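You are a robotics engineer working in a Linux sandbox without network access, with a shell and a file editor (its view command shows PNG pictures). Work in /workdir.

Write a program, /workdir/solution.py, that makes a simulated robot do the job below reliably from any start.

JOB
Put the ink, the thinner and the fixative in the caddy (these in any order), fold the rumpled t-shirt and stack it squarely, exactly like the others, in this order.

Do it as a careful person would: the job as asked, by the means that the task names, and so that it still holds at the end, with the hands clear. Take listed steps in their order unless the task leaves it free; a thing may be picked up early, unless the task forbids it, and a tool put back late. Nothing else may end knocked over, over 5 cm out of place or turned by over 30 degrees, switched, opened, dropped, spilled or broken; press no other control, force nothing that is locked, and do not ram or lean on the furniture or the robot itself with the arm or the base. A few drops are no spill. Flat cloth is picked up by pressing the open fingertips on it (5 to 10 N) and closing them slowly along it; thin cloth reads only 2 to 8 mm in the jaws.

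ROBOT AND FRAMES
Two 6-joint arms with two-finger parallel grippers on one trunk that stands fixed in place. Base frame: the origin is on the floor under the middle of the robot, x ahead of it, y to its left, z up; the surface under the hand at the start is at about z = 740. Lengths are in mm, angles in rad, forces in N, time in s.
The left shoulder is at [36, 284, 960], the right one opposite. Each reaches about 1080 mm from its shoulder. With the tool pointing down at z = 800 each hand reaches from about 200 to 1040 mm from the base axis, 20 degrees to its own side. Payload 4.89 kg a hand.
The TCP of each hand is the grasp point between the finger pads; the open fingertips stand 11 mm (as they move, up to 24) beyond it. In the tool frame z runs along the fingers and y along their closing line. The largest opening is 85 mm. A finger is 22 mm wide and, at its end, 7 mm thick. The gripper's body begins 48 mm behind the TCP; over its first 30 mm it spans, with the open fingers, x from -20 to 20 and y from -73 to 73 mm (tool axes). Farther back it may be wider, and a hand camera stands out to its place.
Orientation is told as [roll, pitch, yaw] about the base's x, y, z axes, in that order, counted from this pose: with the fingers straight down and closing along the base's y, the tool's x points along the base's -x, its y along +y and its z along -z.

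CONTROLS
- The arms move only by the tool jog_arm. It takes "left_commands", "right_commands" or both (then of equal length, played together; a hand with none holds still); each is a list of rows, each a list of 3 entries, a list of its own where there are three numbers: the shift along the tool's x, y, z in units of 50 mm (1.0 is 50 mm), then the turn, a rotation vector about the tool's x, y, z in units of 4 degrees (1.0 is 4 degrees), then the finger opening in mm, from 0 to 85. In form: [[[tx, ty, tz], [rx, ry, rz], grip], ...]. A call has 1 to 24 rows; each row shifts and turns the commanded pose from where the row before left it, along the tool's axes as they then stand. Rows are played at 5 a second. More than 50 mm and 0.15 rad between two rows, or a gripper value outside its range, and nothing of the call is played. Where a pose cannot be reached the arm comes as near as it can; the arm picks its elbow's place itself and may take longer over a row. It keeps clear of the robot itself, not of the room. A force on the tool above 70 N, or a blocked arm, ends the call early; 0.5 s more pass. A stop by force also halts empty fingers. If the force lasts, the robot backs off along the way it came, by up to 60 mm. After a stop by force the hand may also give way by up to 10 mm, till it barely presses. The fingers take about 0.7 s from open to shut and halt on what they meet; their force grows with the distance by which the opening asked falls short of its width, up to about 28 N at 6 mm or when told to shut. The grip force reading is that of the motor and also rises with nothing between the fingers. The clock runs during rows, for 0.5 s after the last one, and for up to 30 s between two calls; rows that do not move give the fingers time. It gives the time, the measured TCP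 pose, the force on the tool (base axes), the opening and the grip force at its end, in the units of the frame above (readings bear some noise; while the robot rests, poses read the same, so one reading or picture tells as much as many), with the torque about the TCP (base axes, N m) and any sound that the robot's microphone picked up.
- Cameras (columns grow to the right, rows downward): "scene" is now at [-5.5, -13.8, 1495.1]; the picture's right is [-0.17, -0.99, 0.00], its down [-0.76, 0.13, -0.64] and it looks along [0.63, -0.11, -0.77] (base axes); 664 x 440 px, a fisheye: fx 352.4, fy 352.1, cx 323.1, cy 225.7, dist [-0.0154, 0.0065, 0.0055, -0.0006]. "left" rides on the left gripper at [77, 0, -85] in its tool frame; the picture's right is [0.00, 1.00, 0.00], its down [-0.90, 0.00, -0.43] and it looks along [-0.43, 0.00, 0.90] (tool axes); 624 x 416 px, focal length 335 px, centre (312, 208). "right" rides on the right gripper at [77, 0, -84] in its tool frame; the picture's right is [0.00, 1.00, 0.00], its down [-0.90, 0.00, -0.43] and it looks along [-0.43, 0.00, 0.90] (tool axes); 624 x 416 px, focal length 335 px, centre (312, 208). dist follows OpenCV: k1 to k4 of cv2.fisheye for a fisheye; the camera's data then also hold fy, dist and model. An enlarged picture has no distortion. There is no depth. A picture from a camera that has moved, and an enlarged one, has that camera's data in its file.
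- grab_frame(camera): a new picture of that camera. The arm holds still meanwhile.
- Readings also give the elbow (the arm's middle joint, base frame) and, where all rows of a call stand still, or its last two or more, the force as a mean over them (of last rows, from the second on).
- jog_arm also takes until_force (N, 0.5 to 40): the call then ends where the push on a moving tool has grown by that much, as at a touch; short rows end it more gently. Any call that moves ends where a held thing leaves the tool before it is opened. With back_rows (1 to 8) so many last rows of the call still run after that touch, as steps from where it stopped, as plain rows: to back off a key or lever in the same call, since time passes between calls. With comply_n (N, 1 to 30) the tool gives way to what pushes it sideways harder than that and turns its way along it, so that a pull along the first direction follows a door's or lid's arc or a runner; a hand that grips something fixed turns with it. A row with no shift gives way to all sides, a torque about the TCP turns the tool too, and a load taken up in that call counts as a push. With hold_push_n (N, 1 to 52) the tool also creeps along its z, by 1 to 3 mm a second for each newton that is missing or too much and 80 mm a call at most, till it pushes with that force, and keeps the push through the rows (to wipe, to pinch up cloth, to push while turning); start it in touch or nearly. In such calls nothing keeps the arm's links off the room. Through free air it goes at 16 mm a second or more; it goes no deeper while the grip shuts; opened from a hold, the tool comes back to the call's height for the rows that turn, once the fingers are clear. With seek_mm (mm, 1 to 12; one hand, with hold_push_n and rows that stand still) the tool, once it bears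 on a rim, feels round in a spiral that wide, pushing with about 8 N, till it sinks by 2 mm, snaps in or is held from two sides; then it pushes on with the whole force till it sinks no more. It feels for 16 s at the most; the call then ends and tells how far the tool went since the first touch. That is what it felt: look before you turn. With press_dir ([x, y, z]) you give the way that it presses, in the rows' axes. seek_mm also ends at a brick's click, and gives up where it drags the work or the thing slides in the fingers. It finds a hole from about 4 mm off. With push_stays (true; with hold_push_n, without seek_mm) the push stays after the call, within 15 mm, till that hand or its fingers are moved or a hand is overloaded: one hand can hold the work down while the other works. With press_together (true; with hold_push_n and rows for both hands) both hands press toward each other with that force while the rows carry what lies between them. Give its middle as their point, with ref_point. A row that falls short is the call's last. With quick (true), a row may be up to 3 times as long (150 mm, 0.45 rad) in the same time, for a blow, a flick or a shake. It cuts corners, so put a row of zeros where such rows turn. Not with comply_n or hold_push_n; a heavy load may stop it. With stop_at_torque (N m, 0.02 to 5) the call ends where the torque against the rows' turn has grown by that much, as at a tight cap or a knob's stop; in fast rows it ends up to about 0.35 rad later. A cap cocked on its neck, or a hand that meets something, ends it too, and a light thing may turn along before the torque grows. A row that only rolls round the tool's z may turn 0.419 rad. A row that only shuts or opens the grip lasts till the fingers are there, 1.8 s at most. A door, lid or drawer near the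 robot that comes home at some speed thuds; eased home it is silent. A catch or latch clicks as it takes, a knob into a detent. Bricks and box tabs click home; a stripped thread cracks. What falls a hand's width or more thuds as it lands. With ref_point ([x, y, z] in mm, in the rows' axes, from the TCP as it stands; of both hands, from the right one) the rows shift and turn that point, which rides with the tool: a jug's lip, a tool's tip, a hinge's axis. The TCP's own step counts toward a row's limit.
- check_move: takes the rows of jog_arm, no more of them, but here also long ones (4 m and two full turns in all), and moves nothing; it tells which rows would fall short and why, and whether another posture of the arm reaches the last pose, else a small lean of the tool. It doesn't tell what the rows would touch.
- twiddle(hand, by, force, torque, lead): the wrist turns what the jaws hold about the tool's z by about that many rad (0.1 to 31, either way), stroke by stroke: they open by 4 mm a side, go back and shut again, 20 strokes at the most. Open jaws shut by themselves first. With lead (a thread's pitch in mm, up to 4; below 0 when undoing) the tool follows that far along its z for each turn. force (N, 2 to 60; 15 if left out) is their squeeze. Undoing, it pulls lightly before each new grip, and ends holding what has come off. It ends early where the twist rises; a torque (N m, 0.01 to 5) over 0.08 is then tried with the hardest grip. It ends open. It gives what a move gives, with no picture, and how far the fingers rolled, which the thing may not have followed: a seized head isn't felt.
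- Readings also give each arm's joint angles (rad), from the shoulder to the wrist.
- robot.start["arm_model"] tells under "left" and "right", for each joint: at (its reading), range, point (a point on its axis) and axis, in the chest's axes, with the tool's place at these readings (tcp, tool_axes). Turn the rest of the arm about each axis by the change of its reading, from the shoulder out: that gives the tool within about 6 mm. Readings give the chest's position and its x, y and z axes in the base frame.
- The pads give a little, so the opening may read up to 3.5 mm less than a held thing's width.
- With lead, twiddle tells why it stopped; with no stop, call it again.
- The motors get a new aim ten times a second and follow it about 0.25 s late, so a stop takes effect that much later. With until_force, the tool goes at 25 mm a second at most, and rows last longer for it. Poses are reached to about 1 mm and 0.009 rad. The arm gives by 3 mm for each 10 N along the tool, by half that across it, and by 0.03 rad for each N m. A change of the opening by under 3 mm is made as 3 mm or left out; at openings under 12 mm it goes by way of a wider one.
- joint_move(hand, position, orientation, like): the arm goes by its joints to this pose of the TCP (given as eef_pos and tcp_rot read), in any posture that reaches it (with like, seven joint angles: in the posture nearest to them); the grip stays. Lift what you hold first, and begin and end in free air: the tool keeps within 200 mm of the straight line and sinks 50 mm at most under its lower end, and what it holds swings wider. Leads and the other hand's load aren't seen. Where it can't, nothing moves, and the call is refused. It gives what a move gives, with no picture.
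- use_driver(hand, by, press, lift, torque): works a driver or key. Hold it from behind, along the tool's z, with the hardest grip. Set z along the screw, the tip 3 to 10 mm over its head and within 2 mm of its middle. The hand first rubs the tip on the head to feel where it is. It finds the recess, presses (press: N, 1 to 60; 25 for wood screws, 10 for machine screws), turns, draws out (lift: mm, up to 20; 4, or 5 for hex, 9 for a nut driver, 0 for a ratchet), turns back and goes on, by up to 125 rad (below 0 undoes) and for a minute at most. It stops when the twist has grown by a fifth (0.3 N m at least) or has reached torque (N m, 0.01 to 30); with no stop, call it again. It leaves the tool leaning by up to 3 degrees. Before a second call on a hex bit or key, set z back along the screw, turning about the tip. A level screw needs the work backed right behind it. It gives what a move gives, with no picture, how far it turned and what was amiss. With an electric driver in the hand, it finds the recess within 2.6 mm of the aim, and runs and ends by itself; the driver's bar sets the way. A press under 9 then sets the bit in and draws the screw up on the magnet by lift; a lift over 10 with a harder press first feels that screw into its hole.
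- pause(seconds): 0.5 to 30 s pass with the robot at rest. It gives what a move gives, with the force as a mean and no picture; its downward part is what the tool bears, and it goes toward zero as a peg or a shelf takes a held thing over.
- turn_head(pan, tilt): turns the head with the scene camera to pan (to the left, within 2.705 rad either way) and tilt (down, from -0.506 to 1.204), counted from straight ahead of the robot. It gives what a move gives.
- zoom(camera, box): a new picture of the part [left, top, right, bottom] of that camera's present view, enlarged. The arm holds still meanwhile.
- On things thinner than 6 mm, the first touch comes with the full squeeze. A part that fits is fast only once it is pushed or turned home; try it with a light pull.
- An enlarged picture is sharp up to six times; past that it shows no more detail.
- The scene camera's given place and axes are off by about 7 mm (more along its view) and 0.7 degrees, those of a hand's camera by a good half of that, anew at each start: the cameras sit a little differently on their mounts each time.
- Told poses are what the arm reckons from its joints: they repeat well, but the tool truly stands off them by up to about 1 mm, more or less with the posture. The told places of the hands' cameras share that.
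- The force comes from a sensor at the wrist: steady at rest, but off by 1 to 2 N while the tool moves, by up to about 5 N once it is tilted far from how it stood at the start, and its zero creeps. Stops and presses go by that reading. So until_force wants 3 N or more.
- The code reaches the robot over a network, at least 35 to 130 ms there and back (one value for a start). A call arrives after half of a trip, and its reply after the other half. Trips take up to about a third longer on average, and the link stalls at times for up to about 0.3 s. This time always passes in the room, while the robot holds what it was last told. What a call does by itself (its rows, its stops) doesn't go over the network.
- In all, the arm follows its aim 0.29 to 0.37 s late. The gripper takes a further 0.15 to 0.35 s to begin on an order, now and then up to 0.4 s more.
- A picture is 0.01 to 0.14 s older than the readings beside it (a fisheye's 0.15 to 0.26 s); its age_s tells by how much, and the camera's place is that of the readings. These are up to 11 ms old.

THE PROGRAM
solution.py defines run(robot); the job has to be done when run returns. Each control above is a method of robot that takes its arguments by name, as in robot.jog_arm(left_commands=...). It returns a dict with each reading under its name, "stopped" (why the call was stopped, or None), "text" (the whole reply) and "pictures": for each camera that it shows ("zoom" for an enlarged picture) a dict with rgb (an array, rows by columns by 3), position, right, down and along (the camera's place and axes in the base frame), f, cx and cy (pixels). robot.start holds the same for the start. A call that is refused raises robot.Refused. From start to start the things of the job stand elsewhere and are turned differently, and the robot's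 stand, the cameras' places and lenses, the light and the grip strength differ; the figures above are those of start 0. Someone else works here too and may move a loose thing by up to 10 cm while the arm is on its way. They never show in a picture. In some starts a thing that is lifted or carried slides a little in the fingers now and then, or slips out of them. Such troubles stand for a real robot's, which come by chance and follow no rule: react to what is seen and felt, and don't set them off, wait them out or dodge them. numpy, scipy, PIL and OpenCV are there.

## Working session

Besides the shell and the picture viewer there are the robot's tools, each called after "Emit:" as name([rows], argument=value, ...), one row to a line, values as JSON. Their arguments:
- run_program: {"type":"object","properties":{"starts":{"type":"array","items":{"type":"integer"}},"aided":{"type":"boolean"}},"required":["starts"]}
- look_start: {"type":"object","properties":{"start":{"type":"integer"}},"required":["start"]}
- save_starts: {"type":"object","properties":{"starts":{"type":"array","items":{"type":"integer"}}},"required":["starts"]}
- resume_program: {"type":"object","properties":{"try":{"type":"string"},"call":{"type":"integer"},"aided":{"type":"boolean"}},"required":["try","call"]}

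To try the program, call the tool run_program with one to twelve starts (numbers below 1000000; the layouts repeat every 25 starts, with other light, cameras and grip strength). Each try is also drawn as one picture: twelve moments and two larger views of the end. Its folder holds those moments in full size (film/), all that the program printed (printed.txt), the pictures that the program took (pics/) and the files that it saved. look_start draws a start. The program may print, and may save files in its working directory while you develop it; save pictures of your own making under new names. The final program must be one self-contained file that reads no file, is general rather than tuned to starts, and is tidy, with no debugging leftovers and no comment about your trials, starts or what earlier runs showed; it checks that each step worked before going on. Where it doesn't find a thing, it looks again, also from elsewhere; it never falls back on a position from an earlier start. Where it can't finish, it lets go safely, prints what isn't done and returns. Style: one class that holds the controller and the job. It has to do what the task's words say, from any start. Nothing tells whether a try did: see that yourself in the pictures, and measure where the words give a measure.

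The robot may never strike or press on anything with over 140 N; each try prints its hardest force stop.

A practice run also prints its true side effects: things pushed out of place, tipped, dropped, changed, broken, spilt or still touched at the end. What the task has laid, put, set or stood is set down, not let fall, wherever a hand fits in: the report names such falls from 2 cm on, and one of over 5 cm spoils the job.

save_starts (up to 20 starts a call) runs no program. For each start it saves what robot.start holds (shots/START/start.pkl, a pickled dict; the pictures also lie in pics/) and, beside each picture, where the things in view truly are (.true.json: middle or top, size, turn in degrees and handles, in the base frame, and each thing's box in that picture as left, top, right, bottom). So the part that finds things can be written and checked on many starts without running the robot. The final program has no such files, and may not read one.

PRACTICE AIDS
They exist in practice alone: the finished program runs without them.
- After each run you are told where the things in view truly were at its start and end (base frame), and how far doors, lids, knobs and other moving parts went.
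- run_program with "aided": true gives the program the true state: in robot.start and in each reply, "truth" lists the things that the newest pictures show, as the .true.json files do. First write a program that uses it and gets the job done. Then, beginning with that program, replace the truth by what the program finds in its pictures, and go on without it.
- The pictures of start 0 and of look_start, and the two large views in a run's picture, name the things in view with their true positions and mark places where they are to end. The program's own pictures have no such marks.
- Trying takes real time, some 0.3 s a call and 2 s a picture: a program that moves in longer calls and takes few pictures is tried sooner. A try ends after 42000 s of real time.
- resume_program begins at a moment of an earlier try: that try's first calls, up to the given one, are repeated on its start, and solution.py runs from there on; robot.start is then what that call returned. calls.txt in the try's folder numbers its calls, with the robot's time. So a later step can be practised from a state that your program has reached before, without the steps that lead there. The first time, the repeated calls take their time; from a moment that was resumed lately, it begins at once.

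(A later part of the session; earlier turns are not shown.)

```bash
cd /workdir && cat src/2_vision.py
```

```text
    # ---------------------------------------------------------------- seeing

    @staticmethod
    def project(picture, points):
        """Columns and rows at which points show in a picture, and their depth."""
        rays = np.asarray(points, np.float32) - np.float32(picture["position"])
        x, y, depth = (rays @ np.float32(picture[axis]) for axis in ("right", "down", "along"))
        if picture.get("model") == "fisheye":
            off_axis = np.maximum(np.hypot(x, y), 1e-3)
            angle = np.arctan2(off_axis, depth)
            scale = angle * np.polyval([*picture["dist"][::-1], 1], angle ** 2) / off_axis
        else:
            scale = 1 / np.maximum(depth, 1)
        columns = picture["cx"] + picture["f"] * x * scale
        rows = picture["cy"] + picture.get("fy", picture["f"]) * y * scale
        return np.float32(columns), np.float32(rows), depth

    def picture(self, camera):
        """A new picture, white-balanced, with a mask of where no arm or held thing is in the way."""
        picture = dict(self.robot.grab_frame(camera=camera)["pictures"][camera])
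        free = np.ones(picture["rgb"].shape[:2], np.uint8)
        if camera in SIDE:
            free[185 if self.opening[camera] == 0 else 232:] = 0
        for hand in SIDE.keys() - {camera}:
            balls = self.body(hand, self.where(hand))
            for column, row, depth, radius in zip(*self.project(picture, balls[:, :3]), balls[:, 3]):
                if depth > 100:
                    cv2.circle(free, (int(column), int(row)), int(picture["f"] * (radius + 12) / depth), 0, -1)
        rgb = np.float32(picture["rgb"])
        samples = rgb[free > 0][::5] + 1
        picture["rgb"] = rgb / np.median(samples / samples.mean(1, keepdims=True), axis=0)
        picture["free"] = free
        return picture

    def top_view(self, pictures, z, without=()):
        """The plane at height z on GRID: in each cell the darkest sight of it, which sheds glare and parallax."""
        view, seen = np.zeros(GRID.shape[:2] + (3,), np.float32), np.zeros(GRID.shape[:2], bool)
        for picture in pictures:
            free = picture["free"].copy()
            for frame, (half_length, half_width), top in (self.boxes[name] for name in without):
                corners = [[*place(frame, a * (half_length + 8), b * (half_width + 8)), height]
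                           for a in (-1, 1) for b in (-1, 1) for height in (TABLE, top)]
                columns, rows, depth = self.project(picture, corners)
                if depth.min() > 20:
                    cv2.fillConvexPoly(free, cv2.convexHull(np.int32(np.stack([columns, rows], 1))), 0)
            columns, rows, _ = self.project(picture, np.dstack([GRID, np.full(seen.shape, z)]))
            rgb = cv2.remap(picture["rgb"], columns, rows, cv2.INTER_LINEAR, borderMode=cv2.BORDER_REPLICATE)
            shown = cv2.remap(free, columns, rows, cv2.INTER_NEAREST) > 0
            taken = shown & (~seen | (rgb.max(2) < view.max(2)))
            view[taken] = rgb[taken]
            seen |= shown
        return view, seen

    def overview(self, pan=-0.05):
        """A picture from the head, with the arms drawn back."""
        self.travel({})
        self.state = self.robot.turn_head(pan=pan, tilt=0.9)
        return [self.picture("scene")]

    def survey(self, centre, height, offsets, hand=None):
        """Pictures from a hand's camera at a height over the table, at offsets across the arm's direction."""
        hand = hand or min(SIDE, key=lambda hand: length(centre - BASE[hand]))
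        outward = unit(centre - BASE[hand])
        across = -SIDE[hand] * left_of(outward)
        centre = BASE[hand] + outward * np.clip(length(centre - BASE[hand]), 330, 940)
        opening = 60 if self.opening[hand] else 0
        pictures = []
        for offset in offsets:
            pose = self.pose(centre + across * (offset + 77), TABLE + height - 109, bearing(across), opening)
            self.travel({hand: pose})
            pictures.append(self.picture(hand))
        return pictures

    @staticmethod
    def coloured(view, hues, saturation=0.55):
        hue, purity, value = cv2.split(cv2.cvtColor(cv2.GaussianBlur(view, (0, 0), 0.7), cv2.COLOR_RGB2HSV))
        return ((hue - hues[0]) % 360 <= hues[1] - hues[0]) & (purity > saturation) & (purity * value > 18)

    @staticmethod
    def patches(mask, least_area, join=0):
        """The mask's connected parts, largest first; parts closer than join count as one."""
        size = int(join / CELL) + 1
        labels, count = ndimage.label(cv2.dilate(np.uint8(mask), np.ones((size, size))))
        areas = np.bincount(labels[mask], minlength=count + 1) * CELL ** 2
        return [mask & (labels == label) for label in np.argsort(-areas) if areas[label] >= least_area]

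    @staticmethod
    def rectangle(points):
        """Centre and long axis, and half sizes, of the smallest rectangle around the points."""
        centre, sizes, angle = cv2.minAreaRect(np.float32(points))
        return (np.array(centre), way(angle + 90 * (sizes[1] > sizes[0]))), np.sort(sizes)[::-1] / 2

    @staticmethod
    def morph(mask, operation, size):
        disc = cv2.getStructuringElement(cv2.MORPH_ELLIPSE, (int(size / CELL) | 1,) * 2)
        return cv2.morphologyEx(np.uint8(mask), operation, disc) > 0

    def white(self, view, seen):
        """Where white cloth shows in one picture: what is parted from the smooth table by an edge, and is lighter."""
        def filled(image, known):
            return image[tuple(ndimage.distance_transform_edt(~known, return_distances=False, return_indices=True))]

        value = np.log(cv2.GaussianBlur(filled(view.max(2), seen), (0, 0), 0.7) + 8)
        soft = cv2.GaussianBlur(value, (0, 0), 0.9)
        smooth = cv2.morphologyEx(soft - cv2.GaussianBlur(soft, (0, 0), 3), cv2.MORPH_GRADIENT, np.ones((5, 5))) < 0.06
        parts = self.patches(self.morph(seen & smooth, cv2.MORPH_OPEN, 10), 3000)
        if not parts:
            return seen
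        darker = []
        for part in parts:
            ring = seen & self.morph(part, cv2.MORPH_DILATE, 50) & ~self.morph(part, cv2.MORPH_DILATE, 24)
            darker.append(np.percentile((soft - filled(soft, part))[ring], 75) if ring.any() else 0.0)
        bare = np.any([part for part, by in zip(parts, darker) if by >= min(0.1, max(darker))], axis=0)
        lift = value - cv2.GaussianBlur(filled(soft, bare), (0, 0), 6)
        seeds = np.int32(bare)
        seeds[~self.morph(bare, cv2.MORPH_DILATE, 18) & (lift > 0.1) & ~self.coloured(view, (0, 360), 0.2)] = 2
        grey = np.uint8(np.clip((value - 3) * 98, 0, 255))
        mask = self.morph(seen & (cv2.watershed(cv2.merge([grey] * 3), seeds) != 1), cv2.MORPH_OPEN, 12)
        return ndimage.binary_fill_holes(self.morph(mask, cv2.MORPH_CLOSE, 16))

    def find_print(self, view, seen):
        """The frame of a shirt's print, a sun over a sea: its axis points to the collar."""
        sun, sea = (seen & self.coloured(view, hues, 0.3) for hues in ((320, 385), (208, 250)))
        both = np.minimum(*(cv2.blur(np.float32(part), (55, 55)) for part in (sun, sea))) * (55 * CELL) ** 2
        if both.max() < 1300:
            return None
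        centre = GRID[both > 0.9 * both.max()].mean(0)
        near = length(GRID - centre) < 85
        sun, sea = (GRID[self.patches(part & near, 0, join=6)[0]] for part in (sun, sea))
        return (sun.mean(0) + sea.mean(0)) / 2, unit(sun.mean(0) - sea.mean(0))

    def find_pile(self, pictures, z):
        """The pile's frame (its axis points to the collar), its half sizes and its print's frame."""
        view, seen = self.top_view(pictures, z)
        motif = self.find_print(view, seen)
        if motif is None:
            return None
        value, distance = cv2.GaussianBlur(view.max(2), (0, 0), 0.8), length(GRID - motif[0])
        cloth, around = (np.median(value[seen & (distance > a) & (distance < b)]) for a, b in ((60, 85), (150, 220)))
        white = seen & (distance < 260) & ((value > 0.4 * cloth + 0.6 * around) | (distance < 70))
        white = cv2.morphologyEx(np.uint8(ndimage.binary_fill_holes(white)), cv2.MORPH_OPEN, np.ones((5, 5))) > 0
        points = next((GRID[part] for part in self.patches(white, 20000) if part[distance < 10].any()), None)
        if points is None:
            return None
        axis = self.rectangle(points)[0][1]
        axis = way(bearing(motif[1]) + wrap(bearing(axis) - bearing(motif[1]), 90))
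        low, high = np.percentile(local((motif[0], axis), points), [0.5, 99.5], axis=1)
        return (place((motif[0], axis), *(low + high) / 2), axis), (high - low) / 2, motif

    @staticmethod
    def profile(image, frame, stations, lanes):
        """An image on GRID, read at stations along a frame (rows) and lanes across it (columns)."""
        points = place(frame, stations[:, None, None], lanes[:, None])
        return ndimage.map_coordinates(image, np.moveaxis((points - GRID[0, 0]) / CELL, -1, 0), order=1)

    def find_table(self, pictures):
        """The table's frame, from the corner beside the pile where two wood-coloured edges meet, toward the wall."""
        view, seen = self.top_view(pictures, TABLE)
        warmth = (view[..., 0] - view[..., 2]) / (view.max(2) + 10) * seen
        (centre, axis), half, _ = self.boxes["pile"]

        def edge(inward, turns, inset, lanes):
            stations = np.arange(-inset - 170, -inset + 15, CELL)
            frames = [(centre, way(bearing(inward) + turn)) for turn in turns]
            lines = np.array([self.profile(warmth, frame, stations, lanes).mean(1) for frame in frames])
            lines -= ndimage.median_filter(lines, (1, 15))
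            turn, station = np.unravel_index(lines.argmax(), lines.shape)
            return frames[turn][1], stations[station]

        back, front = edge(axis, np.arange(-20, 20.1, 0.5), half[0], np.arange(-50, 500, 5.0))
        leftward, right = edge(left_of(back), np.arange(-3, 3.1, 0.25), half[1], np.arange(-600, 100, 5.0))
        self.table = centre + front * back + right * leftward, -left_of(leftward)

    def find_wall(self, pictures):
        """The table's depth: where its grey gives way to the light wall."""
        depths = np.arange(550, 1000, CELL)
        value = np.log(self.top_view(pictures, TABLE)[0].max(2) + 5)
        shade = np.median(self.profile(value, self.table, depths, np.arange(80, 630, 5.0)), axis=1)
        self.table_depth = depths[np.argmax(shade[4:] - shade[:-4]) + 2]

    def on_table(self):
        along, across = local(self.table, GRID)
        return (along > 6) & (along < self.table_depth - 12) & (across > 8) & (across < 1150)

    def find_caddy(self, pictures):
        """The caddy's box, as tall as the bottles in it, or None."""
        view, seen = self.top_view(pictures, TABLE + 30)
        for part in self.patches(seen & self.on_table() & self.coloured(view, CADDY_HUES, 0.45), 3500, join=6):
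            part = cv2.morphologyEx(np.uint8(part), cv2.MORPH_OPEN, np.ones((2, 2))) > 0
            frame, half = self.rectangle(GRID[part])
            if 65 < half[0] < 110 and 28 < half[1] < 70:
                return frame, np.array([81.0, 39.0]), TABLE + 80
        return None

    def find_bottles(self, pictures):
        """For each bottle that shows, the frame (toward the cap, if it lies) and half length of its coloured part."""
        view, seen = self.top_view(pictures, TABLE + 38)
        free = seen & self.on_table() & (self.off_box(self.boxes["pile"], GRID) > -25)
        found = {}
        for name, hues in BOTTLE_HUES.items():
            specks, _ = ndimage.label(free & self.coloured(view, hues, 0.36), np.ones((3, 3)))
            sizes = np.bincount(specks.ravel()) * CELL ** 2
            vivid, shapes = self.coloured(view, hues, 0.5), []
            for part in self.patches((specks > 0) & (sizes[specks] > 40), 100, join=24):
                (centre, axis), half = self.rectangle(GRID[part])
                if 7 < half[1] < 26 and half[0] < 50 and vivid[part].sum() > 3:
                    shapes.append(((centre, axis if (GRID[part].mean(0) - centre) @ axis > 0 else -axis), half[0]))
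            if shapes:
                found[name] = min(shapes, key=lambda shape: length(shape[0][0] - self.boxes["caddy"][0][0]))
        return found

    def find_cloth(self, pictures, z):
        """Takes the largest white thing beside the pile for the shirt; tells whether all of it was in sight."""
        votes, sights = np.zeros((2,) + GRID.shape[:2], int)
        for picture in pictures:
            view, seen = self.top_view([picture], z, without=("pile", "caddy"))
            seen &= self.on_table()
            if seen.any():
                window = ndimage.find_objects(np.uint8(seen))[0]
                votes[window] += seen[window] & self.white(view[window], seen[window])
                sights += seen
        parts = self.patches(self.morph(ndimage.binary_fill_holes(2 * votes > sights), cv2.MORPH_OPEN, 8), 5000)
        if not parts:
            self.cloth_centre = None
            return False
        self.take_cloth(parts[0])
        view, seen = self.top_view(pictures, z)
        inside = self.morph(parts[0], cv2.MORPH_ERODE, 10)
        self.print_area = (inside & self.coloured(view, (208, 420), 0.35)).sum() * CELL ** 2
        return (self.morph(parts[0], cv2.MORPH_DILATE, 10) & ~seen).sum() < 20

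    def take_cloth(self, mask):
        contour = max(cv2.findContours(np.uint8(mask), cv2.RETR_EXTERNAL, cv2.CHAIN_APPROX_NONE)[0], key=len)[:, 0]
        self.outline = GRID[contour[:, 1], contour[:, 0]]
        self.cloth = GRID[mask]
        self.cloth_tree = cKDTree(self.cloth)
        self.cloth_centre = self.cloth.mean(0)

    def on_cloth(self, points):
        return self.cloth_tree.query(points, distance_upper_bound=CELL)[0] < CELL
```

```bash
cd /workdir && cat src/3_bottles.py
```

```text
    def find_things(self, first_pan=0):
        """Finds the pile, the table's edges and the caddy from the head; gives the pictures that show them."""
        for pan in np.roll(PANS, -first_pan):
            pictures = self.overview(float(pan))
            if self.table is None:
                pile = self.find_pile(pictures, TABLE + 35)
                if pile is None:
                    continue
                self.boxes["pile"] = pile[0], pile[1] + 8, TABLE + 45
                self.find_table(pictures)
                self.find_wall(pictures)
            caddy = self.find_caddy(pictures)
            if caddy is not None:
                self.boxes["caddy"] = caddy
                return pictures
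        raise RuntimeError("the pile or the caddy is not in sight")

    def measure_pile(self):
        """Measures the pile from above."""
        for _ in range(2):
            pictures = self.survey(self.boxes["pile"][0][0], 450, NARROW)
            pile = self.find_pile(pictures, TABLE + 37)
            if pile is not None:
                self.pile = pile
                self.boxes["pile"] = pile[0], pile[1] + 8, TABLE + 45
                self.find_table(pictures)
                return
            self.table = None
            self.find_things()
        raise RuntimeError("the pile is not in sight")

    # ---------------------------------------------------------------- the bottles

    def measure_caddy(self, hand=None):
        """Measures the caddy from above; gives the places of the bottles in it."""
        for _ in range(3):
            guess = self.boxes["caddy"][0][0]
            pictures = self.survey(guess, 380, (-100, -10), hand)
            caddy = self.find_caddy(pictures)
            if caddy is None:
                self.find_things()
                continue
            self.boxes["caddy"] = caddy
            if length(caddy[0][0] - guess) < 45:
                found = {**self.find_bottles(pictures[:1]), **self.find_bottles(pictures[1:])}
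                return {name: frame[0] for name, (frame, _) in found.items() if self.off_box(caddy, frame[0]) < -4}
        raise RuntimeError("the caddy is not in sight")

    def search_bottles(self):
        """Looks over the table from above, for bottles that are hidden from the head."""
        found = {}
        for along, across in itertools.product((250, 550), (220, 520)):
            for picture in self.survey(place(self.table, along, across), 450, (-250, -50)):
                found.update(self.find_bottles([picture]))
        return found

    def stow_bottles(self):
        """Puts the bottles in the caddy one by one, until all are seen in it."""
        for attempt in range(12):
            try:
                found = self.find_bottles(self.find_things(attempt // 4))
                stowed = self.measure_caddy()
                if len(stowed) == len(BOTTLE_HUES):
                    return
                if not found.keys() - stowed.keys():
                    found = self.search_bottles()
                loose = {name: frame[0] for name, (frame, _) in found.items() if name not in stowed}
                if loose:
                    name = min(loose, key=lambda name: length(loose[name] - self.boxes["caddy"][0][0]))
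                    self.stow(name, loose.pop(name), list(loose.values()), list(stowed.values()))
            except self.setbacks as setback:
                self.recover(setback)
        raise RuntimeError("a bottle stays outside")

    def free_slot(self, stowed, start):
        """A free place in the caddy, the one farthest from where the bottle comes from."""
        slots = [place(self.boxes["caddy"][0], along) for along in (-50, 0, 50)]
        return max(slots, key=lambda slot: min([38] + [length(slot - other) for other in stowed])
                   + 0.001 * length(slot - start))

    def stow(self, name, point, loose, stowed):
        slot = self.free_slot(stowed, point)
        hand = min(SIDE, key=lambda hand: max(length(point - BASE[hand]), length(slot - BASE[hand])))
        for _ in range(3):
            found = self.find_bottles(self.survey(point, 300, (-30,), hand))
            if name not in found:
                raise RuntimeError(f"the {name} is not where it was seen")
            (centre, axis), half_length = found.pop(name)
            shift, point = length(centre - point), centre
            if shift < 30:
                break
        if half_length > 23:
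            return self.stand_up(hand, (point, axis))
        others = loose + stowed + [frame[0] for frame, _ in found.values()]
        caddy_yaw = bearing(self.boxes["caddy"][0][1])

        def finger_room(yaw):
            fingers = point + np.outer([-50, -32, 32, 50], left_of(way(yaw)))
            return min(30, self.off_box(self.boxes["pile"], fingers).min() + 5,
                       *(length(fingers - other).min() - 25 for other in others))

        yaw = max(caddy_yaw + np.arange(-90, 90, 15), key=lambda yaw: finger_room(yaw) - 0.02 * abs(yaw - caddy_yaw))
        plan = [self.pose(point, BOTTLE_GRIP, yaw, 60), self.pose(slot, BOTTLE_GRIP + 4, caddy_yaw, 60)]
        grip = self.fit(hand, self.best_tracks([{hand: plan}])[hand][0])
        self.grip_bottle(hand, grip)

        way_there = np.linspace(point, slot, 40)
        clear = self.off_box(self.boxes["pile"], way_there).min() > 15 and all(
            length(way_there - other).min() > 42 for other in others)
        for _ in range(3):
            if self.set_down(hand, grip, slot, 48 if clear else 92):
                return
            stowed = [other for key, other in self.measure_caddy(hand).items() if key != name]
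            slot, clear = self.free_slot(stowed, point), False
        raise RuntimeError(f"the {name} doesn't go into the caddy")

    def grip_bottle(self, hand, grip):
        self.travel({hand: self.backed(grip)})
        self.move({hand: [grip - np.append(54 * self.axes(grip)[:, 2], np.zeros(4))]})
        self.move({hand: [grip]}, until_force=6)
        if self.where(hand)[2] > grip[2] + 5:
            raise RuntimeError("the fingers met something on their way down")
        self.fingers([hand], 0)
        if not 26 < self.width(hand) < 34:
            self.fingers([hand], 60)
            raise RuntimeError("the bottle is not in the fingers")

    def set_down(self, hand, grip, slot, lift):
        """Carries the held bottle upright to a place in the caddy and stands it there; False if it is blocked."""
        turn = wrap(bearing(self.boxes["caddy"][0][1]) - grip[5], 180)
        goal = self.pose(slot, grip[2] + lift, grip[5] + turn, 0, length(grip[3:5]) * way(bearing(grip[3:5]) + turn))
        if abs(self.fit(hand, goal)[5] - goal[5]) > 15:
            turn -= 180 * np.sign(turn)
            goal[3:6] = *-goal[3:5], grip[5] + turn
        now = self.where(hand)
        if not self.move({hand: [self.altered(now, z=max(now[2], goal[2])), goal]}, step=35) or self.width(hand) < 10:
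            raise RuntimeError("the bottle slipped out")
        self.move({hand: [self.altered(goal, z=grip[2] + 48)]})
        self.move({hand: [self.altered(goal, z=grip[2] + 2)]}, until_force=4)
        if self.where(hand)[2] > grip[2] + 25 and self.width(hand) > 10:
            return False
        self.let_go([hand], 44)
        return True

    def stand_up(self, hand, frame):
        """Takes a lying bottle with the fingers leaning toward its foot and tips it upright."""
        middle, axis = place(frame, 10), frame[1]
        plan = [self.pose(middle - 6 * axis, TABLE + 10, bearing(axis), 56, -48 * axis),
                self.pose(middle + 5 * axis, TABLE + 31, bearing(axis), 0, 42 * axis)]
        grip, upright = self.best_tracks([{hand: plan}])[hand]
        self.grip_bottle(hand, grip)
        self.move({hand: [self.altered(grip, z=TABLE + 45, opening=0), self.altered(upright, z=TABLE + 50)]})
        self.move({hand: [upright]}, until_force=4)
        self.let_go([hand], 56)
```

```bash
cd /workdir && cat src/4_shirt.py
```

```text
    # ---------------------------------------------------------------- handling cloth

    def tracks(self, waypoints, splay, yaws=None):
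        """Tracks through waypoints {hand: (x, y, z)}; two hands turn with the line between them and lean apart."""
        if len(waypoints[0]) == 1:
            return {hand: [self.pose(at[hand], at[hand][2], yaws[hand], 0) for at in waypoints] for hand in waypoints[0]}
        angles = np.unwrap([bearing(at["left"] - at["right"]) for at in waypoints], period=360)
        yaws = yaws or dict.fromkeys(SIDE, angles[0])
        return {hand: [self.pose(at[hand], at[hand][2], yaws[hand] + angle - angles[0], 0, -side * splay * way(angle))
                       for at, angle in zip(waypoints, angles)] for hand, side in SIDE.items()}

    @staticmethod
    def abreast(centre, z, angle, span):
        """A waypoint with the hands a span apart; the left one is at this bearing from the right one."""
        return {hand: np.append(centre + side * span / 2 * way(angle), z) for hand, side in SIDE.items()}

    def swing(self, start, goal, span):
        """Waypoints from one (x, y, z, bearing) of the two hands to another, the span staying the same."""
        stages = np.linspace(start, goal, int(abs(goal[3] - start[3]) / 20) + 2)[1:]
        return [self.abreast(stage[:2], stage[2], stage[3], span) for stage in stages]

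    @staticmethod
    def arcs(starts, goals, end_height):
        """Waypoints that turn a flap over."""
        def on_arc(start, goal, angle):
            height = end_height * angle / np.pi + max(0.3 * length(goal - start), 32) * np.sin(angle)
            return np.append(start + (goal - start) * (1 - np.cos(angle)) / 2, TABLE + height)

        return [{hand: on_arc(starts[hand], goals[hand], angle) for hand in starts}
                for angle in np.linspace(0, np.pi, 7)]

    def grasp(self, plans, splays=(0, 12, 24), yaw=None, opening=36, press=False):
        """Pinches the cloth at the first waypoint of the plan that suits the hands best; gives the tracks from there."""
        yaws = None if yaw is None else dict.fromkeys(SIDE, yaw)
        options = [self.tracks(plan, splay, yaws) for splay in splays for plan in plans]
        tracks = self.best_tracks(options, (0,) if splays[0] else (0, -40, 40))
        empty = {hand: self.fit(hand, track[0]) for hand, track in tracks.items()}
        self.travel({hand: self.altered(self.backed(pose), opening=opening) for hand, pose in empty.items()})
        for attempt in range(3):
            self.pinch(empty, opening, press or attempt > 0)
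            empty = {hand: pose + self.pose(7 * unit(self.cloth_centre - pose[:2]), 0, 0, 0)
                     for hand, pose in empty.items() if not self.holds(hand)}
            if not empty:
                return {hand: track[1:] for hand, track in tracks.items()}
        raise RuntimeError("the pinch doesn't take")

    def pinch(self, poses, opening, press):
        """Sets the open fingertips on the cloth, shuts them along it and lifts a little."""
        def over(pose, height, gap):
            slopes = np.abs(self.axes(pose)[2, :2])
            return self.altered(pose, z=pose[2] + height + slopes @ [11, opening / 2], opening=gap)

        if any(self.opening[hand] != opening for hand in poses):
            self.fingers(poses, opening)
        if not self.move({hand: [over(pose, 30, opening), over(pose, 10 if press else 0, opening)]
                          for hand, pose in poses.items()}):
            raise RuntimeError("the fingers met something on their way down")
        if press:
            self.fingers(poses, opening, rows=6, hold_push_n=7)
            self.fingers(poses, 0, hold_push_n=7)
        else:
            self.fingers(poses, 0)
        self.move({hand: [self.altered(self.where(hand), z=self.where(hand)[2] + 12)] for hand in poses})

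    def holds(self, hand):
        return self.opening[hand] == 0 and self.width(hand) > 0.6

    def carry(self, tracks, step=45.0, needs_all=True):
        """Follows the tracks with the cloth; a stop is passed over as long as the hands that are needed still hold."""
        for _ in range(4):
            hand = next(iter(tracks))
            path = np.array([self.where(hand)] + list(tracks[hand]))[:, :3]
            arrived = self.move(tracks, step)
            if needs_all and not all(map(self.holds, tracks)):
                raise RuntimeError("the cloth slipped out")
            if arrived:
                return
            here = self.where(hand)[:3]
            leg = np.argmin(length(path[:-1] - here) + length(path[1:] - here) - length(np.diff(path, axis=0)))
            tracks = {hand: track[leg:] for hand, track in tracks.items()}
        raise RuntimeError("an arm is blocked")

    def carry_on(self, waypoints):
        """Carries the cloth from where the hands are through further waypoints."""
        def room(tracks):
            bodies = [[self.body(hand, self.fit(hand, pose)) for pose in track[1:]] for hand, track in tracks.items()]
            return min(20, *map(self.headroom, sum(bodies, [])), *(map(self.gap, *bodies) if len(bodies) == 2 else ()))

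        now = {hand: self.where(hand) for hand in waypoints[0]}
        waypoints = [{hand: pose[:3] for hand, pose in now.items()}] + waypoints
        yaws = {hand: pose[5] for hand, pose in now.items()}
        tracks = max((self.tracks(waypoints, splay, yaws) for splay in (0, 12, 24, -12)), key=room)
        self.carry({hand: track[1:] for hand, track in tracks.items()})

    def let_go(self, hands, opening=32):
        """Opens the fingers and draws them back."""
        self.fingers(hands, opening)
        self.move({hand: [self.backed(self.where(hand))] for hand in hands})

    def room_at(self, points):
        """How far points on the table are from its edges and from the things on it."""
        depth, sideways = local(self.table, points)
        return np.min([depth, self.table_depth - 30 - depth, sideways - 20,
                       self.off_box(self.boxes["pile"], points), self.off_box(self.boxes["caddy"], points) - 15], axis=0)

    def work_place(self, outline, stages, angles):
        """The frame on the free table that takes a shape and suits the hands best for the work on it.

        The outline lists (along, half width) in rising order. A stage is the splays that it allows and the plans by
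        which it can be done, with their waypoints given in the frame.
        """
        origins, axes = GRID[50:500:7, 200:800:7].reshape(-1, 2), way(np.array(angles, float))
        frames = origins[None], axes[:, None]
        stations, halves = np.transpose(outline)
        room_map, room = self.room_at(GRID), np.inf
        for along in np.union1d(stations, np.arange(stations[0], stations[-1], 50)):
            for across in np.interp(along, stations, halves) * np.linspace(-1, 1, 7):
                cells = np.int32((place(frames, along, across) - GRID[0, 0]) / CELL)
                room = np.minimum(room, room_map[tuple(np.clip(cells, 0, np.array(room_map.shape) - 1).T)].T)

        def lean(plan):
            return np.max([self.lean_needed(hand, place(frames, along, across), z) * (1 if z < HOVER else 0.5)
                           for at in plan for hand, (along, across, z) in at.items()], axis=0)

        def hands_room(frame, splays, plans):
            plans = [[{hand: np.append(place(frame, *point[:2]), point[2]) for hand, point in at.items()}
                      for at in plan] for plan in plans]
            return self.choose([self.tracks(plan, splay, dict.fromkeys(SIDE, bearing(frame[1])) if len(plan[0]) == 1
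                                            else None) for splay in splays for plan in plans])[1]

        leans = np.array([np.min([lean(plan) for plan in plans], axis=0) for _, plans in stages])
        cost = leans.max(0) + leans.mean(0) + 2 * np.maximum(12 - room, 0) + 0.15 * np.maximum(60 - room, 0)
        cost += 0.03 * np.abs(np.array(angles) - np.mean(angles))[:, None]
        cramp, tried = np.zeros_like(cost), {}
        while len(tried) < 120:
            angle, origin = np.unravel_index((cost + cramp).argmin(), cost.shape)
            if (angle, origin) in tried:
                break
            lack = 28 - min(28, *(hands_room((origins[origin], axes[angle]), *stage) for stage in stages))
            distance = length(origins - origins[origin]) + 250 * length(axes - axes[angle])[:, None]
            cramp = np.maximum(cramp, 1.5 * (lack - 0.6 * distance))
            tried[angle, origin] = cost[angle, origin] + 1.5 * lack
        angle, origin = min(tried, key=tried.get)
        return origins[origin], axes[angle]

    @staticmethod
    def level(*places):
        """A plan with the hands side by side in a frame, from places (along, half span, height)."""
        return [{hand: (along, side * half, TABLE + height) for hand, side in SIDE.items()}
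                for along, half, height in places]

    def fold_place(self, angles=range(-85, 21, 5)):
        """Where the shirt is to lie flat, from its collar toward its hem."""
        stages = [((0, 24), [self.level((-54, 145, 477), (428, 145, 7))]),
                  ((22, 30), [self.level((417, 72, 0), (62, 72, 27))])]
        for side in (1, -1):
            flap = [((120, side * sleeve, TABLE + height), (430, side * hem, TABLE + height))
                    for sleeve, hem, height in ((220, 140, 0), (155, 115, 65), (-20, 43, 14))]
            stages.append(((0, 24), [[dict(zip(SIDE, at[::order])) for at in flap] for order in (1, -1)]))
        return self.work_place([(-25, 55), *SHIRT], stages, angles)

    def sleeves_place(self):
        """Where the shirt is laid by its sleeves: the frame between the hands as they let go."""
        stages = [((0, 24), [self.level(*places)]) for places in (((-367, 215, 362), (0, 215, 7)), ((-290, 145, 0),))]
        return self.work_place([(-340, 170), (-130, 170), (-80, 235), (20, 235)], stages, range(-70, 21, 10))

    @staticmethod
    def lay_profile(hang):
        """How far short of their goal and how high the hands are as they lay cloth that hangs this far."""
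        return (hang + 42, TABLE + hang + 37), (hang + 30, TABLE + hang + 7), (45, TABLE + 22), (0, TABLE + 7)

    def spread(self, points, by_hem, fold_place):
        """Lifts the shirt by two points, pulls it taut and lays it down, dragging it flat.

        Held a body's width apart it is laid in the fold place, else where there is room.
        Gives the frame of the lay (between the hands, the way they went) and where the hands let go.
        """
        centre, span = (points["left"] + points["right"]) / 2, length(points["left"] - points["right"])
        angle = 90 + wrap(bearing(points["left"] - points["right"]) - 90)
        toward = np.array([600.0, 60.0]) - centre
        stage = [*centre + unit(toward) * min(length(toward), 200), TABLE + 490, np.clip(angle, 40, 130)]
        lift = [self.abreast(centre, TABLE + height, angle, span) for height in (0, 90)]
        lift += self.swing([*centre, TABLE + 90, angle], stage, span)
        lays = {True: ((place(fold_place, 428), fold_place[1]), 440), False: (self.sleeves_place(), 325)}

        def laying(frame, hang, span):
            turned = bearing(frame[1]) + 90
            profile = self.lay_profile(hang)
            return (self.swing(stage, [*place(frame, -profile[0][0]), TABLE + 477, turned], span)
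                    + [self.abreast(place(frame, -short), z, turned, span) for short, z in profile])

        tracks = self.grasp([lift + laying(*lays[by_hem], 290 if by_hem else 425)])
        self.carry({hand: track[:len(lift) - 1] for hand, track in tracks.items()})
        span = self.pull_taut(stage)
        frame, hang = lays[span < 345]
        self.carry_on([self.abreast(np.array(stage[:2]), stage[2], stage[3], span)] + laying(frame, hang, span))
        ends = {hand: self.where(hand)[:2] for hand in SIDE}
        self.let_go(SIDE)
        return frame, ends

    def pull_taut(self, stage):
        """Draws the hands apart till the cloth pulls; gives the span at which it is just slack."""
        goal = self.abreast(np.array(stage[:2]), stage[2], stage[3], 540)
        self.move({hand: [np.append(goal[hand], self.where(hand)[3:])] for hand in SIDE}, until_force=3)
        if not all(map(self.holds, SIDE)):
            raise RuntimeError("the cloth slipped out")
        return length(self.where("left")[:2] - self.where("right")[:2]) - 22

    def trail(self, hand):
        """Lays the shirt, which hangs from one hand, out on the free table."""
        other = next(iter(SIDE.keys() - {hand}))
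        angles = np.arange(-110, -29, 10) + (180 if hand == "left" else 0)
        plans = [{hand: (-540, 0, TABLE + 540)}, {hand: (0, 0, TABLE)}], [{other: (-480, 0, TABLE)}]
        outline = [(-520, 90), (-330, 150), (-150, 130), (20, 50)]
        frame = self.work_place(outline, [((0,), [plan]) for plan in plans], angles)
        self.move({other: [self.altered(self.where(other), z=max(self.where(other)[2], HOVER), opening=36)]})
        now = self.where(hand)
        self.travel({hand: self.altered(now, z=max(now[2], HOVER)), other: REST[other]})
        waypoints = [np.append(now[:2], TABLE + 540)] + [np.append(place(frame, -short), z)
                                                          for short, z in self.lay_profile(500)]
        self.carry_on([{hand: point} for point in waypoints])
        self.let_go([hand])

    def fetch(self, point, needy):
        """With the other hand, brings a corner of the shirt within the reach of the needy one."""
        hand = next(iter(SIDE.keys() - {needy}))
        goals = point + 170 * way(np.arange(0, 360, 10.0))
        room = np.minimum(self.room_at(goals), self.room_at((goals + point) / 2))
        goal = goals[np.argmin(length(goals - BASE[needy]) + 4 * np.maximum(60 - room, 0))]
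        self.carry(self.grasp([self.arcs({hand: point}, {hand: goal}, 8)], (0,), bearing(point - self.cloth_centre)), 35)
        self.let_go([hand])

    # ---------------------------------------------------------------- spreading the shirt

    def look_at_shirt(self, guess=None, offsets=WIDE, height=6):
        """Takes the shirt's outline from above, starting where it is thought to be."""
        for attempt in range(5):
            if guess is None:
                self.find_cloth(self.find_things(attempt), TABLE)
                if self.cloth_centre is None:
                    continue
                guess = 0.96 * self.cloth_centre
                offsets = NARROW if np.ptp(self.cloth, axis=0).max() < 340 and not attempt else WIDE
            if self.find_cloth(self.survey(guess, 450, offsets), TABLE + height):
                return
            guess, offsets = self.cloth_centre, WIDE
        raise RuntimeError("the t-shirt is not in sight")

    def grip_point(self, scores, closing):
        """The point of the cloth with the best score at which both fingertips come down on cloth."""
        points = self.cloth[np.argsort(-scores)[:2500]]
        good = np.all([self.on_cloth(place((points, closing), along, across))
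                       for along in (-14, 14) for across in (-7, 7)], axis=0)
        good &= np.min([self.off_box(box, points) for box in self.boxes.values()], axis=0) > 18
        if not good.any():
            raise RuntimeError("no place for a pinch")
        return points[good][:6].mean(0)

    def grip_points(self, corners):
        """Places for a pinch at two corners of the outline, the fingers closing across the line between them."""
        closing = left_of(unit(corners[0] - corners[1]))
        return [self.grip_point(-length(self.cloth - corner), closing) for corner in corners]

    def corners(self):
        hull = cv2.convexHull(np.float32(self.outline))
        return np.float64(cv2.approxPolyDP(hull, 4, True)[:, 0])

    def find_hem(self, expected):
        """The corners of a straight edge that is as wide as the body and has square ends, the left one first."""
        best, best_fault = None, 1.0
        for first, second in itertools.permutations(self.corners(), 2):
            half = length(first - second) / 2
            frame = (first + second) / 2, -left_of(unit(first - second))
            along, across = local(frame, self.cloth)
            if not 128 < half < 172 or along.max() > 32:
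                continue
            inside = place(frame, np.arange(-130, -14, 10)[:, None, None], np.linspace(-1, 1, 25)[:, None] * (half - 15))
            spill = ((along > -130) & (np.abs(across) > half + 25)).sum() * CELL ** 2
            fault = (1 - self.on_cloth(inside).mean()) / 0.15 + spill / 2500 + along.max() / 100 + abs(half - 155) / 100
            if expected is not None:
                fault += 0.3 * (1 - frame[1] @ expected)
            if fault < best_fault:
                best, best_fault = [first, second], fault
        return best

    def edges(self, frame, along):
        """Where the cloth's right and left edges are at a station of the frame."""
        stations, across = local(frame, self.cloth)
        band = across[np.abs(stations - along) < 6]
        if not band.size:
            raise RuntimeError("the t-shirt isn't lying as it should")
        return np.array([band.min(), band.max()])

    def centred(self, frame, near, far):
        """The frame through the cloth's middle at two stations, one counted from each end, beginning at its start."""
        for _ in range(2):
            along = local(frame, self.cloth)[0]
            first, last = (place(frame, station, self.edges(frame, station).mean())
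                           for station in (along.min() + near, along.max() - far))
            frame = first, unit(last - first)
        return place(frame, local(frame, self.cloth)[0].min()), frame[1]

    def flat_frame(self, hem):
        """The shirt's frame, from the collar toward the hem, if it lies flat all the way; else None."""
        frame = self.centred(((hem[0] + hem[1]) / 2, -left_of(unit(hem[0] - hem[1]))), 28, 45)
        along, across = local(frame, self.cloth)
        body = [place(frame, a, b) for a in range(35, 400, 12) for b in np.linspace(-1, 1, 21) * min(a + 40, 135)]
        flat = 415 < along.max() < 480 and np.abs(across).max() < 270 and self.on_cloth(np.array(body)).mean() > 0.97
        return frame if flat else None

    def flatten(self):
        """Lifts and lays the shirt until it lies flat on its face in the fold place; gives its frame."""
        guess = expected = kept = None
        offsets = WIDE
        for _ in range(10):
            self.check_time()
            try:
                self.look_at_shirt(guess, offsets)
                fold_place = self.fold_place()
                hem = self.find_hem(expected)
                frame = hem and self.flat_frame(hem)
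                face_down = self.print_area < 1500
                if frame and face_down and length(place(frame, 220) - place(fold_place, 220)) < 80 and (
                        frame[1] @ fold_place[1] > 0.93):
                    return frame
                points = self.grip_points(hem or self.far_corners(kept))
                newest = points[1]
                if frame:
                    points = points if face_down else points[::-1]
                    if abs(wrap(bearing(points[0] - points[1]) - 90)) > 112:
                        points, fold_place = points[::-1], self.fold_place(angles=[-88])
                else:
                    points = min(points, points[::-1], key=lambda pair: max(
                        length(point - BASE[hand]) for hand, point in zip(SIDE, pair)))
                points = dict(zip(SIDE, points))
                needy = max(SIDE, key=lambda hand: length(points[hand] - BASE[hand]))
                if length(points[needy] - BASE[needy]) > 1010:
                    self.fetch(points[needy], needy)
                    guess, offsets = self.cloth_centre, WIDE
                    continue
                laid, ends = self.spread(points, bool(hem), fold_place)
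                by_hem = length(ends["left"] - ends["right"]) <= 345
                guess, offsets = place(laid, -210 if by_hem else -150), WIDE
                expected = laid[1] if by_hem and hem else -laid[1]
                kept = ends[next(hand for hand in SIDE if points[hand] is newest)], -laid[1]
            except self.setbacks as setback:
                self.recover(setback)
                guess = expected = kept = None
        raise RuntimeError("the t-shirt doesn't come flat")

    def far_corners(self, kept):
        """Two corners to lift by: the last new one and the one that hung lowest, or else the two farthest apart."""
        corners = self.corners()
        if kept is not None:
            place_held, trailing = kept
            pair = [corners[np.argmin(length(corners - place_held))], corners[np.argmax(corners @ trailing)]]
            if length(pair[0] - pair[1]) > 200:
                return pair
        return list(max(itertools.combinations(corners, 2), key=lambda pair: length(pair[0] - pair[1])))

    # ---------------------------------------------------------------- folding and stacking

    def fold_side(self, frame, side, limits):
        """Folds one side in, sleeve and hem together, till nothing lies much beyond the limits for the two."""
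        for _ in range(4):
            along, across = local(frame, self.cloth)
            across = across * side
            starts, goals = [], []
            for part, scores, limit, slack in ((along < 260, across - 0.35 * np.abs(along - 125), limits[0], 13),
                                               (along > 330, across + along, limits[1], -1)):
                if (across[part] > limit + 30).any():
                    starts.append(self.grip_point(scores - 1000 * ~part, left_of(frame[1])))
                    station, offset = local(frame, starts[-1])
                    goals.append(place(frame, station, side * (2 * limit + slack) - offset))
            if not starts:
                return
            plans = [self.arcs(dict(zip(hands, starts)), dict(zip(hands, goals)), 14)
                     for hands in itertools.permutations(SIDE, len(starts))]
            tracks = self.grasp(plans, yaw=bearing(frame[1]))
            self.carry(tracks, 30, needs_all=False)
            self.let_go(tracks)
            self.look_at_shirt(place(frame, 220), height=10)
        raise RuntimeError("a side doesn't stay folded")

    def fold_sides(self, frame):
        """Folds the flat shirt to a strip; gives the strip's frame."""
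        first = -1 if length(place(frame, 220, -150)) < length(place(frame, 220, 150)) else 1
        self.fold_side(frame, first, [FOLDED_HALF_WIDTH] * 2)
        made = np.array([first * self.edges(frame, station)[(first + 1) // 2] for station in (130, 400)])
        self.fold_side(frame, -first, FOLDED_HALF_WIDTH + np.clip(FOLDED_HALF_WIDTH - made, -8, 8))
        frame = self.centred(frame, 90, 50)
        along, across = local(frame, self.cloth)
        if np.abs(across).max() > FOLDED_HALF_WIDTH + 30 or along.max() < 400:
            raise RuntimeError("the sides aren't folded straight")
        return frame

    def end_corners(self, frame, inset, margin):
        """Places for the two hands just inside the corners of a strip's far end, and the strip's length."""
        along, across = local(frame, self.cloth)
        end = np.median([along[np.abs(across - lane) < 5].max() for lane in np.linspace(-60, 60, 7)])
        edges = self.edges(frame, end - 32)
        return {"left": place(frame, end - inset, edges[1] - margin),
                "right": place(frame, end - inset, edges[0] + margin)}, end

    def fold_hem(self, frame):
        """Folds the hem up to the collar; gives the packet's frame."""
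        starts, end = self.end_corners(frame, 28, 20)
        station = 2 * FOLDED_LENGTH - (end - 28) + 33
        goals = {hand: place(frame, station, local(frame, start)[1]) for hand, start in starts.items()}
        self.carry(self.grasp([self.arcs(starts, goals, 27)], (22, 30), press=True), 30)
        self.let_go(SIDE)
        self.look_at_shirt(place(frame, 115), NARROW, height=16)
        frame = self.centred(frame, 70, 35)
        along, across = local(frame, self.cloth)
        if np.abs(across).max() > FOLDED_HALF_WIDTH + 30 or abs(along.max() - FOLDED_LENGTH) > 35:
            raise RuntimeError("the hem isn't folded straight")
        return frame

    def stack(self, frame):
        """Lifts the packet by its fold and lays it, face up, on the pile."""
        starts, end = self.end_corners(frame, 22, 24)
        self.measure_pile()
        pile, top, hang = self.pile[0], TABLE + 40, end - 25
        centre, span = (starts["left"] + starts["right"]) / 2, length(starts["left"] - starts["right"])
        aside = local(frame, centre)[1]
        angle, pile_angle = bearing(frame[1]) + 90, bearing(pile[1]) + 90
        last = 22 - end / 2
        raised = [*centre - 0.8 * hang * frame[1], top + hang + 20, angle]
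        waypoints = [self.abreast(centre - back * frame[1], TABLE + height, angle, span)
                     for back, height in ((0, 0), (15, 50))]
        waypoints += self.swing([*centre, TABLE, angle], raised, span)
        waypoints += self.swing(raised, [*place(pile, last + hang + 40, aside), top + hang + 50, pile_angle], span)
        lowering = [self.abreast(place(pile, last + short, aside), top + height, pile_angle, span)
                    for short, height in ((hang + 30, hang), (25, 35), (0, 14))]
        tracks = self.grasp([waypoints + lowering], (18, 26), opening=50, press=True)
        self.carry({hand: track[:-3] for hand, track in tracks.items()})
        self.carry({hand: track[-3:] for hand, track in tracks.items()}, 30)
        self.let_go(SIDE, 40)

    def stack_faults(self):
        """How far the stack's outline and print now lie off those of the pile before, or None if it isn't neat at all."""
        now = self.find_pile(self.survey(self.pile[0][0], 450, (-150, 0)), TABLE + 55)
        if now is None:
            return None
        return np.array(local(self.pile[0], now[0][0])), now[1] - self.pile[1], np.array(local(self.pile[2], now[2][0]))

    def fold_and_stack(self):
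        self.measure_pile()
        for _ in range(3):
            try:
                self.stack(self.fold_hem(self.fold_sides(self.flatten())))
                self.stack_faults()
                return
            except self.setbacks as setback:
                self.recover(setback)
        raise RuntimeError("the folds didn't succeed")

    # ---------------------------------------------------------------- the whole job

    def check_time(self):
        if self.state["clock"] > TIME_LIMIT:
            raise TimeoutError("out of time")

    def recover(self, setback):
        """Gets the hands free after a setback, setting down what they hold."""
        print("Setback:", setback)
        try:
            holding = [hand for hand in SIDE if self.holds(hand)]
            bottle = [hand for hand in holding if self.width(hand) > 20]
            high = [hand for hand in holding if self.where(hand)[2] > TABLE + 70
                    or self.off_box(self.boxes["pile"], self.where(hand)[:2]) < 0]
            if bottle:
                self.move({bottle[0]: [self.altered(self.where(bottle[0]), z=BOTTLE_GRIP)]}, until_force=4)
            elif high:
                self.trail(high[0])
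        except self.setbacks as second:
            print("Setback:", second)
        shut = [hand for hand in SIDE if self.opening[hand] == 0]
        if shut:
            self.let_go(shut, 44)

    def run(self):
        for step, undone in ((self.stow_bottles, "the bottles are not all in the caddy"),
                             (self.fold_and_stack, "the t-shirt is not folded and stacked")):
            try:
                step()
            except (TimeoutError, *self.setbacks) as reason:
                print(f"Not done: {undone} ({reason}).")
        try:
            self.travel(REST)
        except self.setbacks as reason:
            print(f"The arms are not back at rest ({reason}).")


def run(robot):
    Job(robot).run()
```

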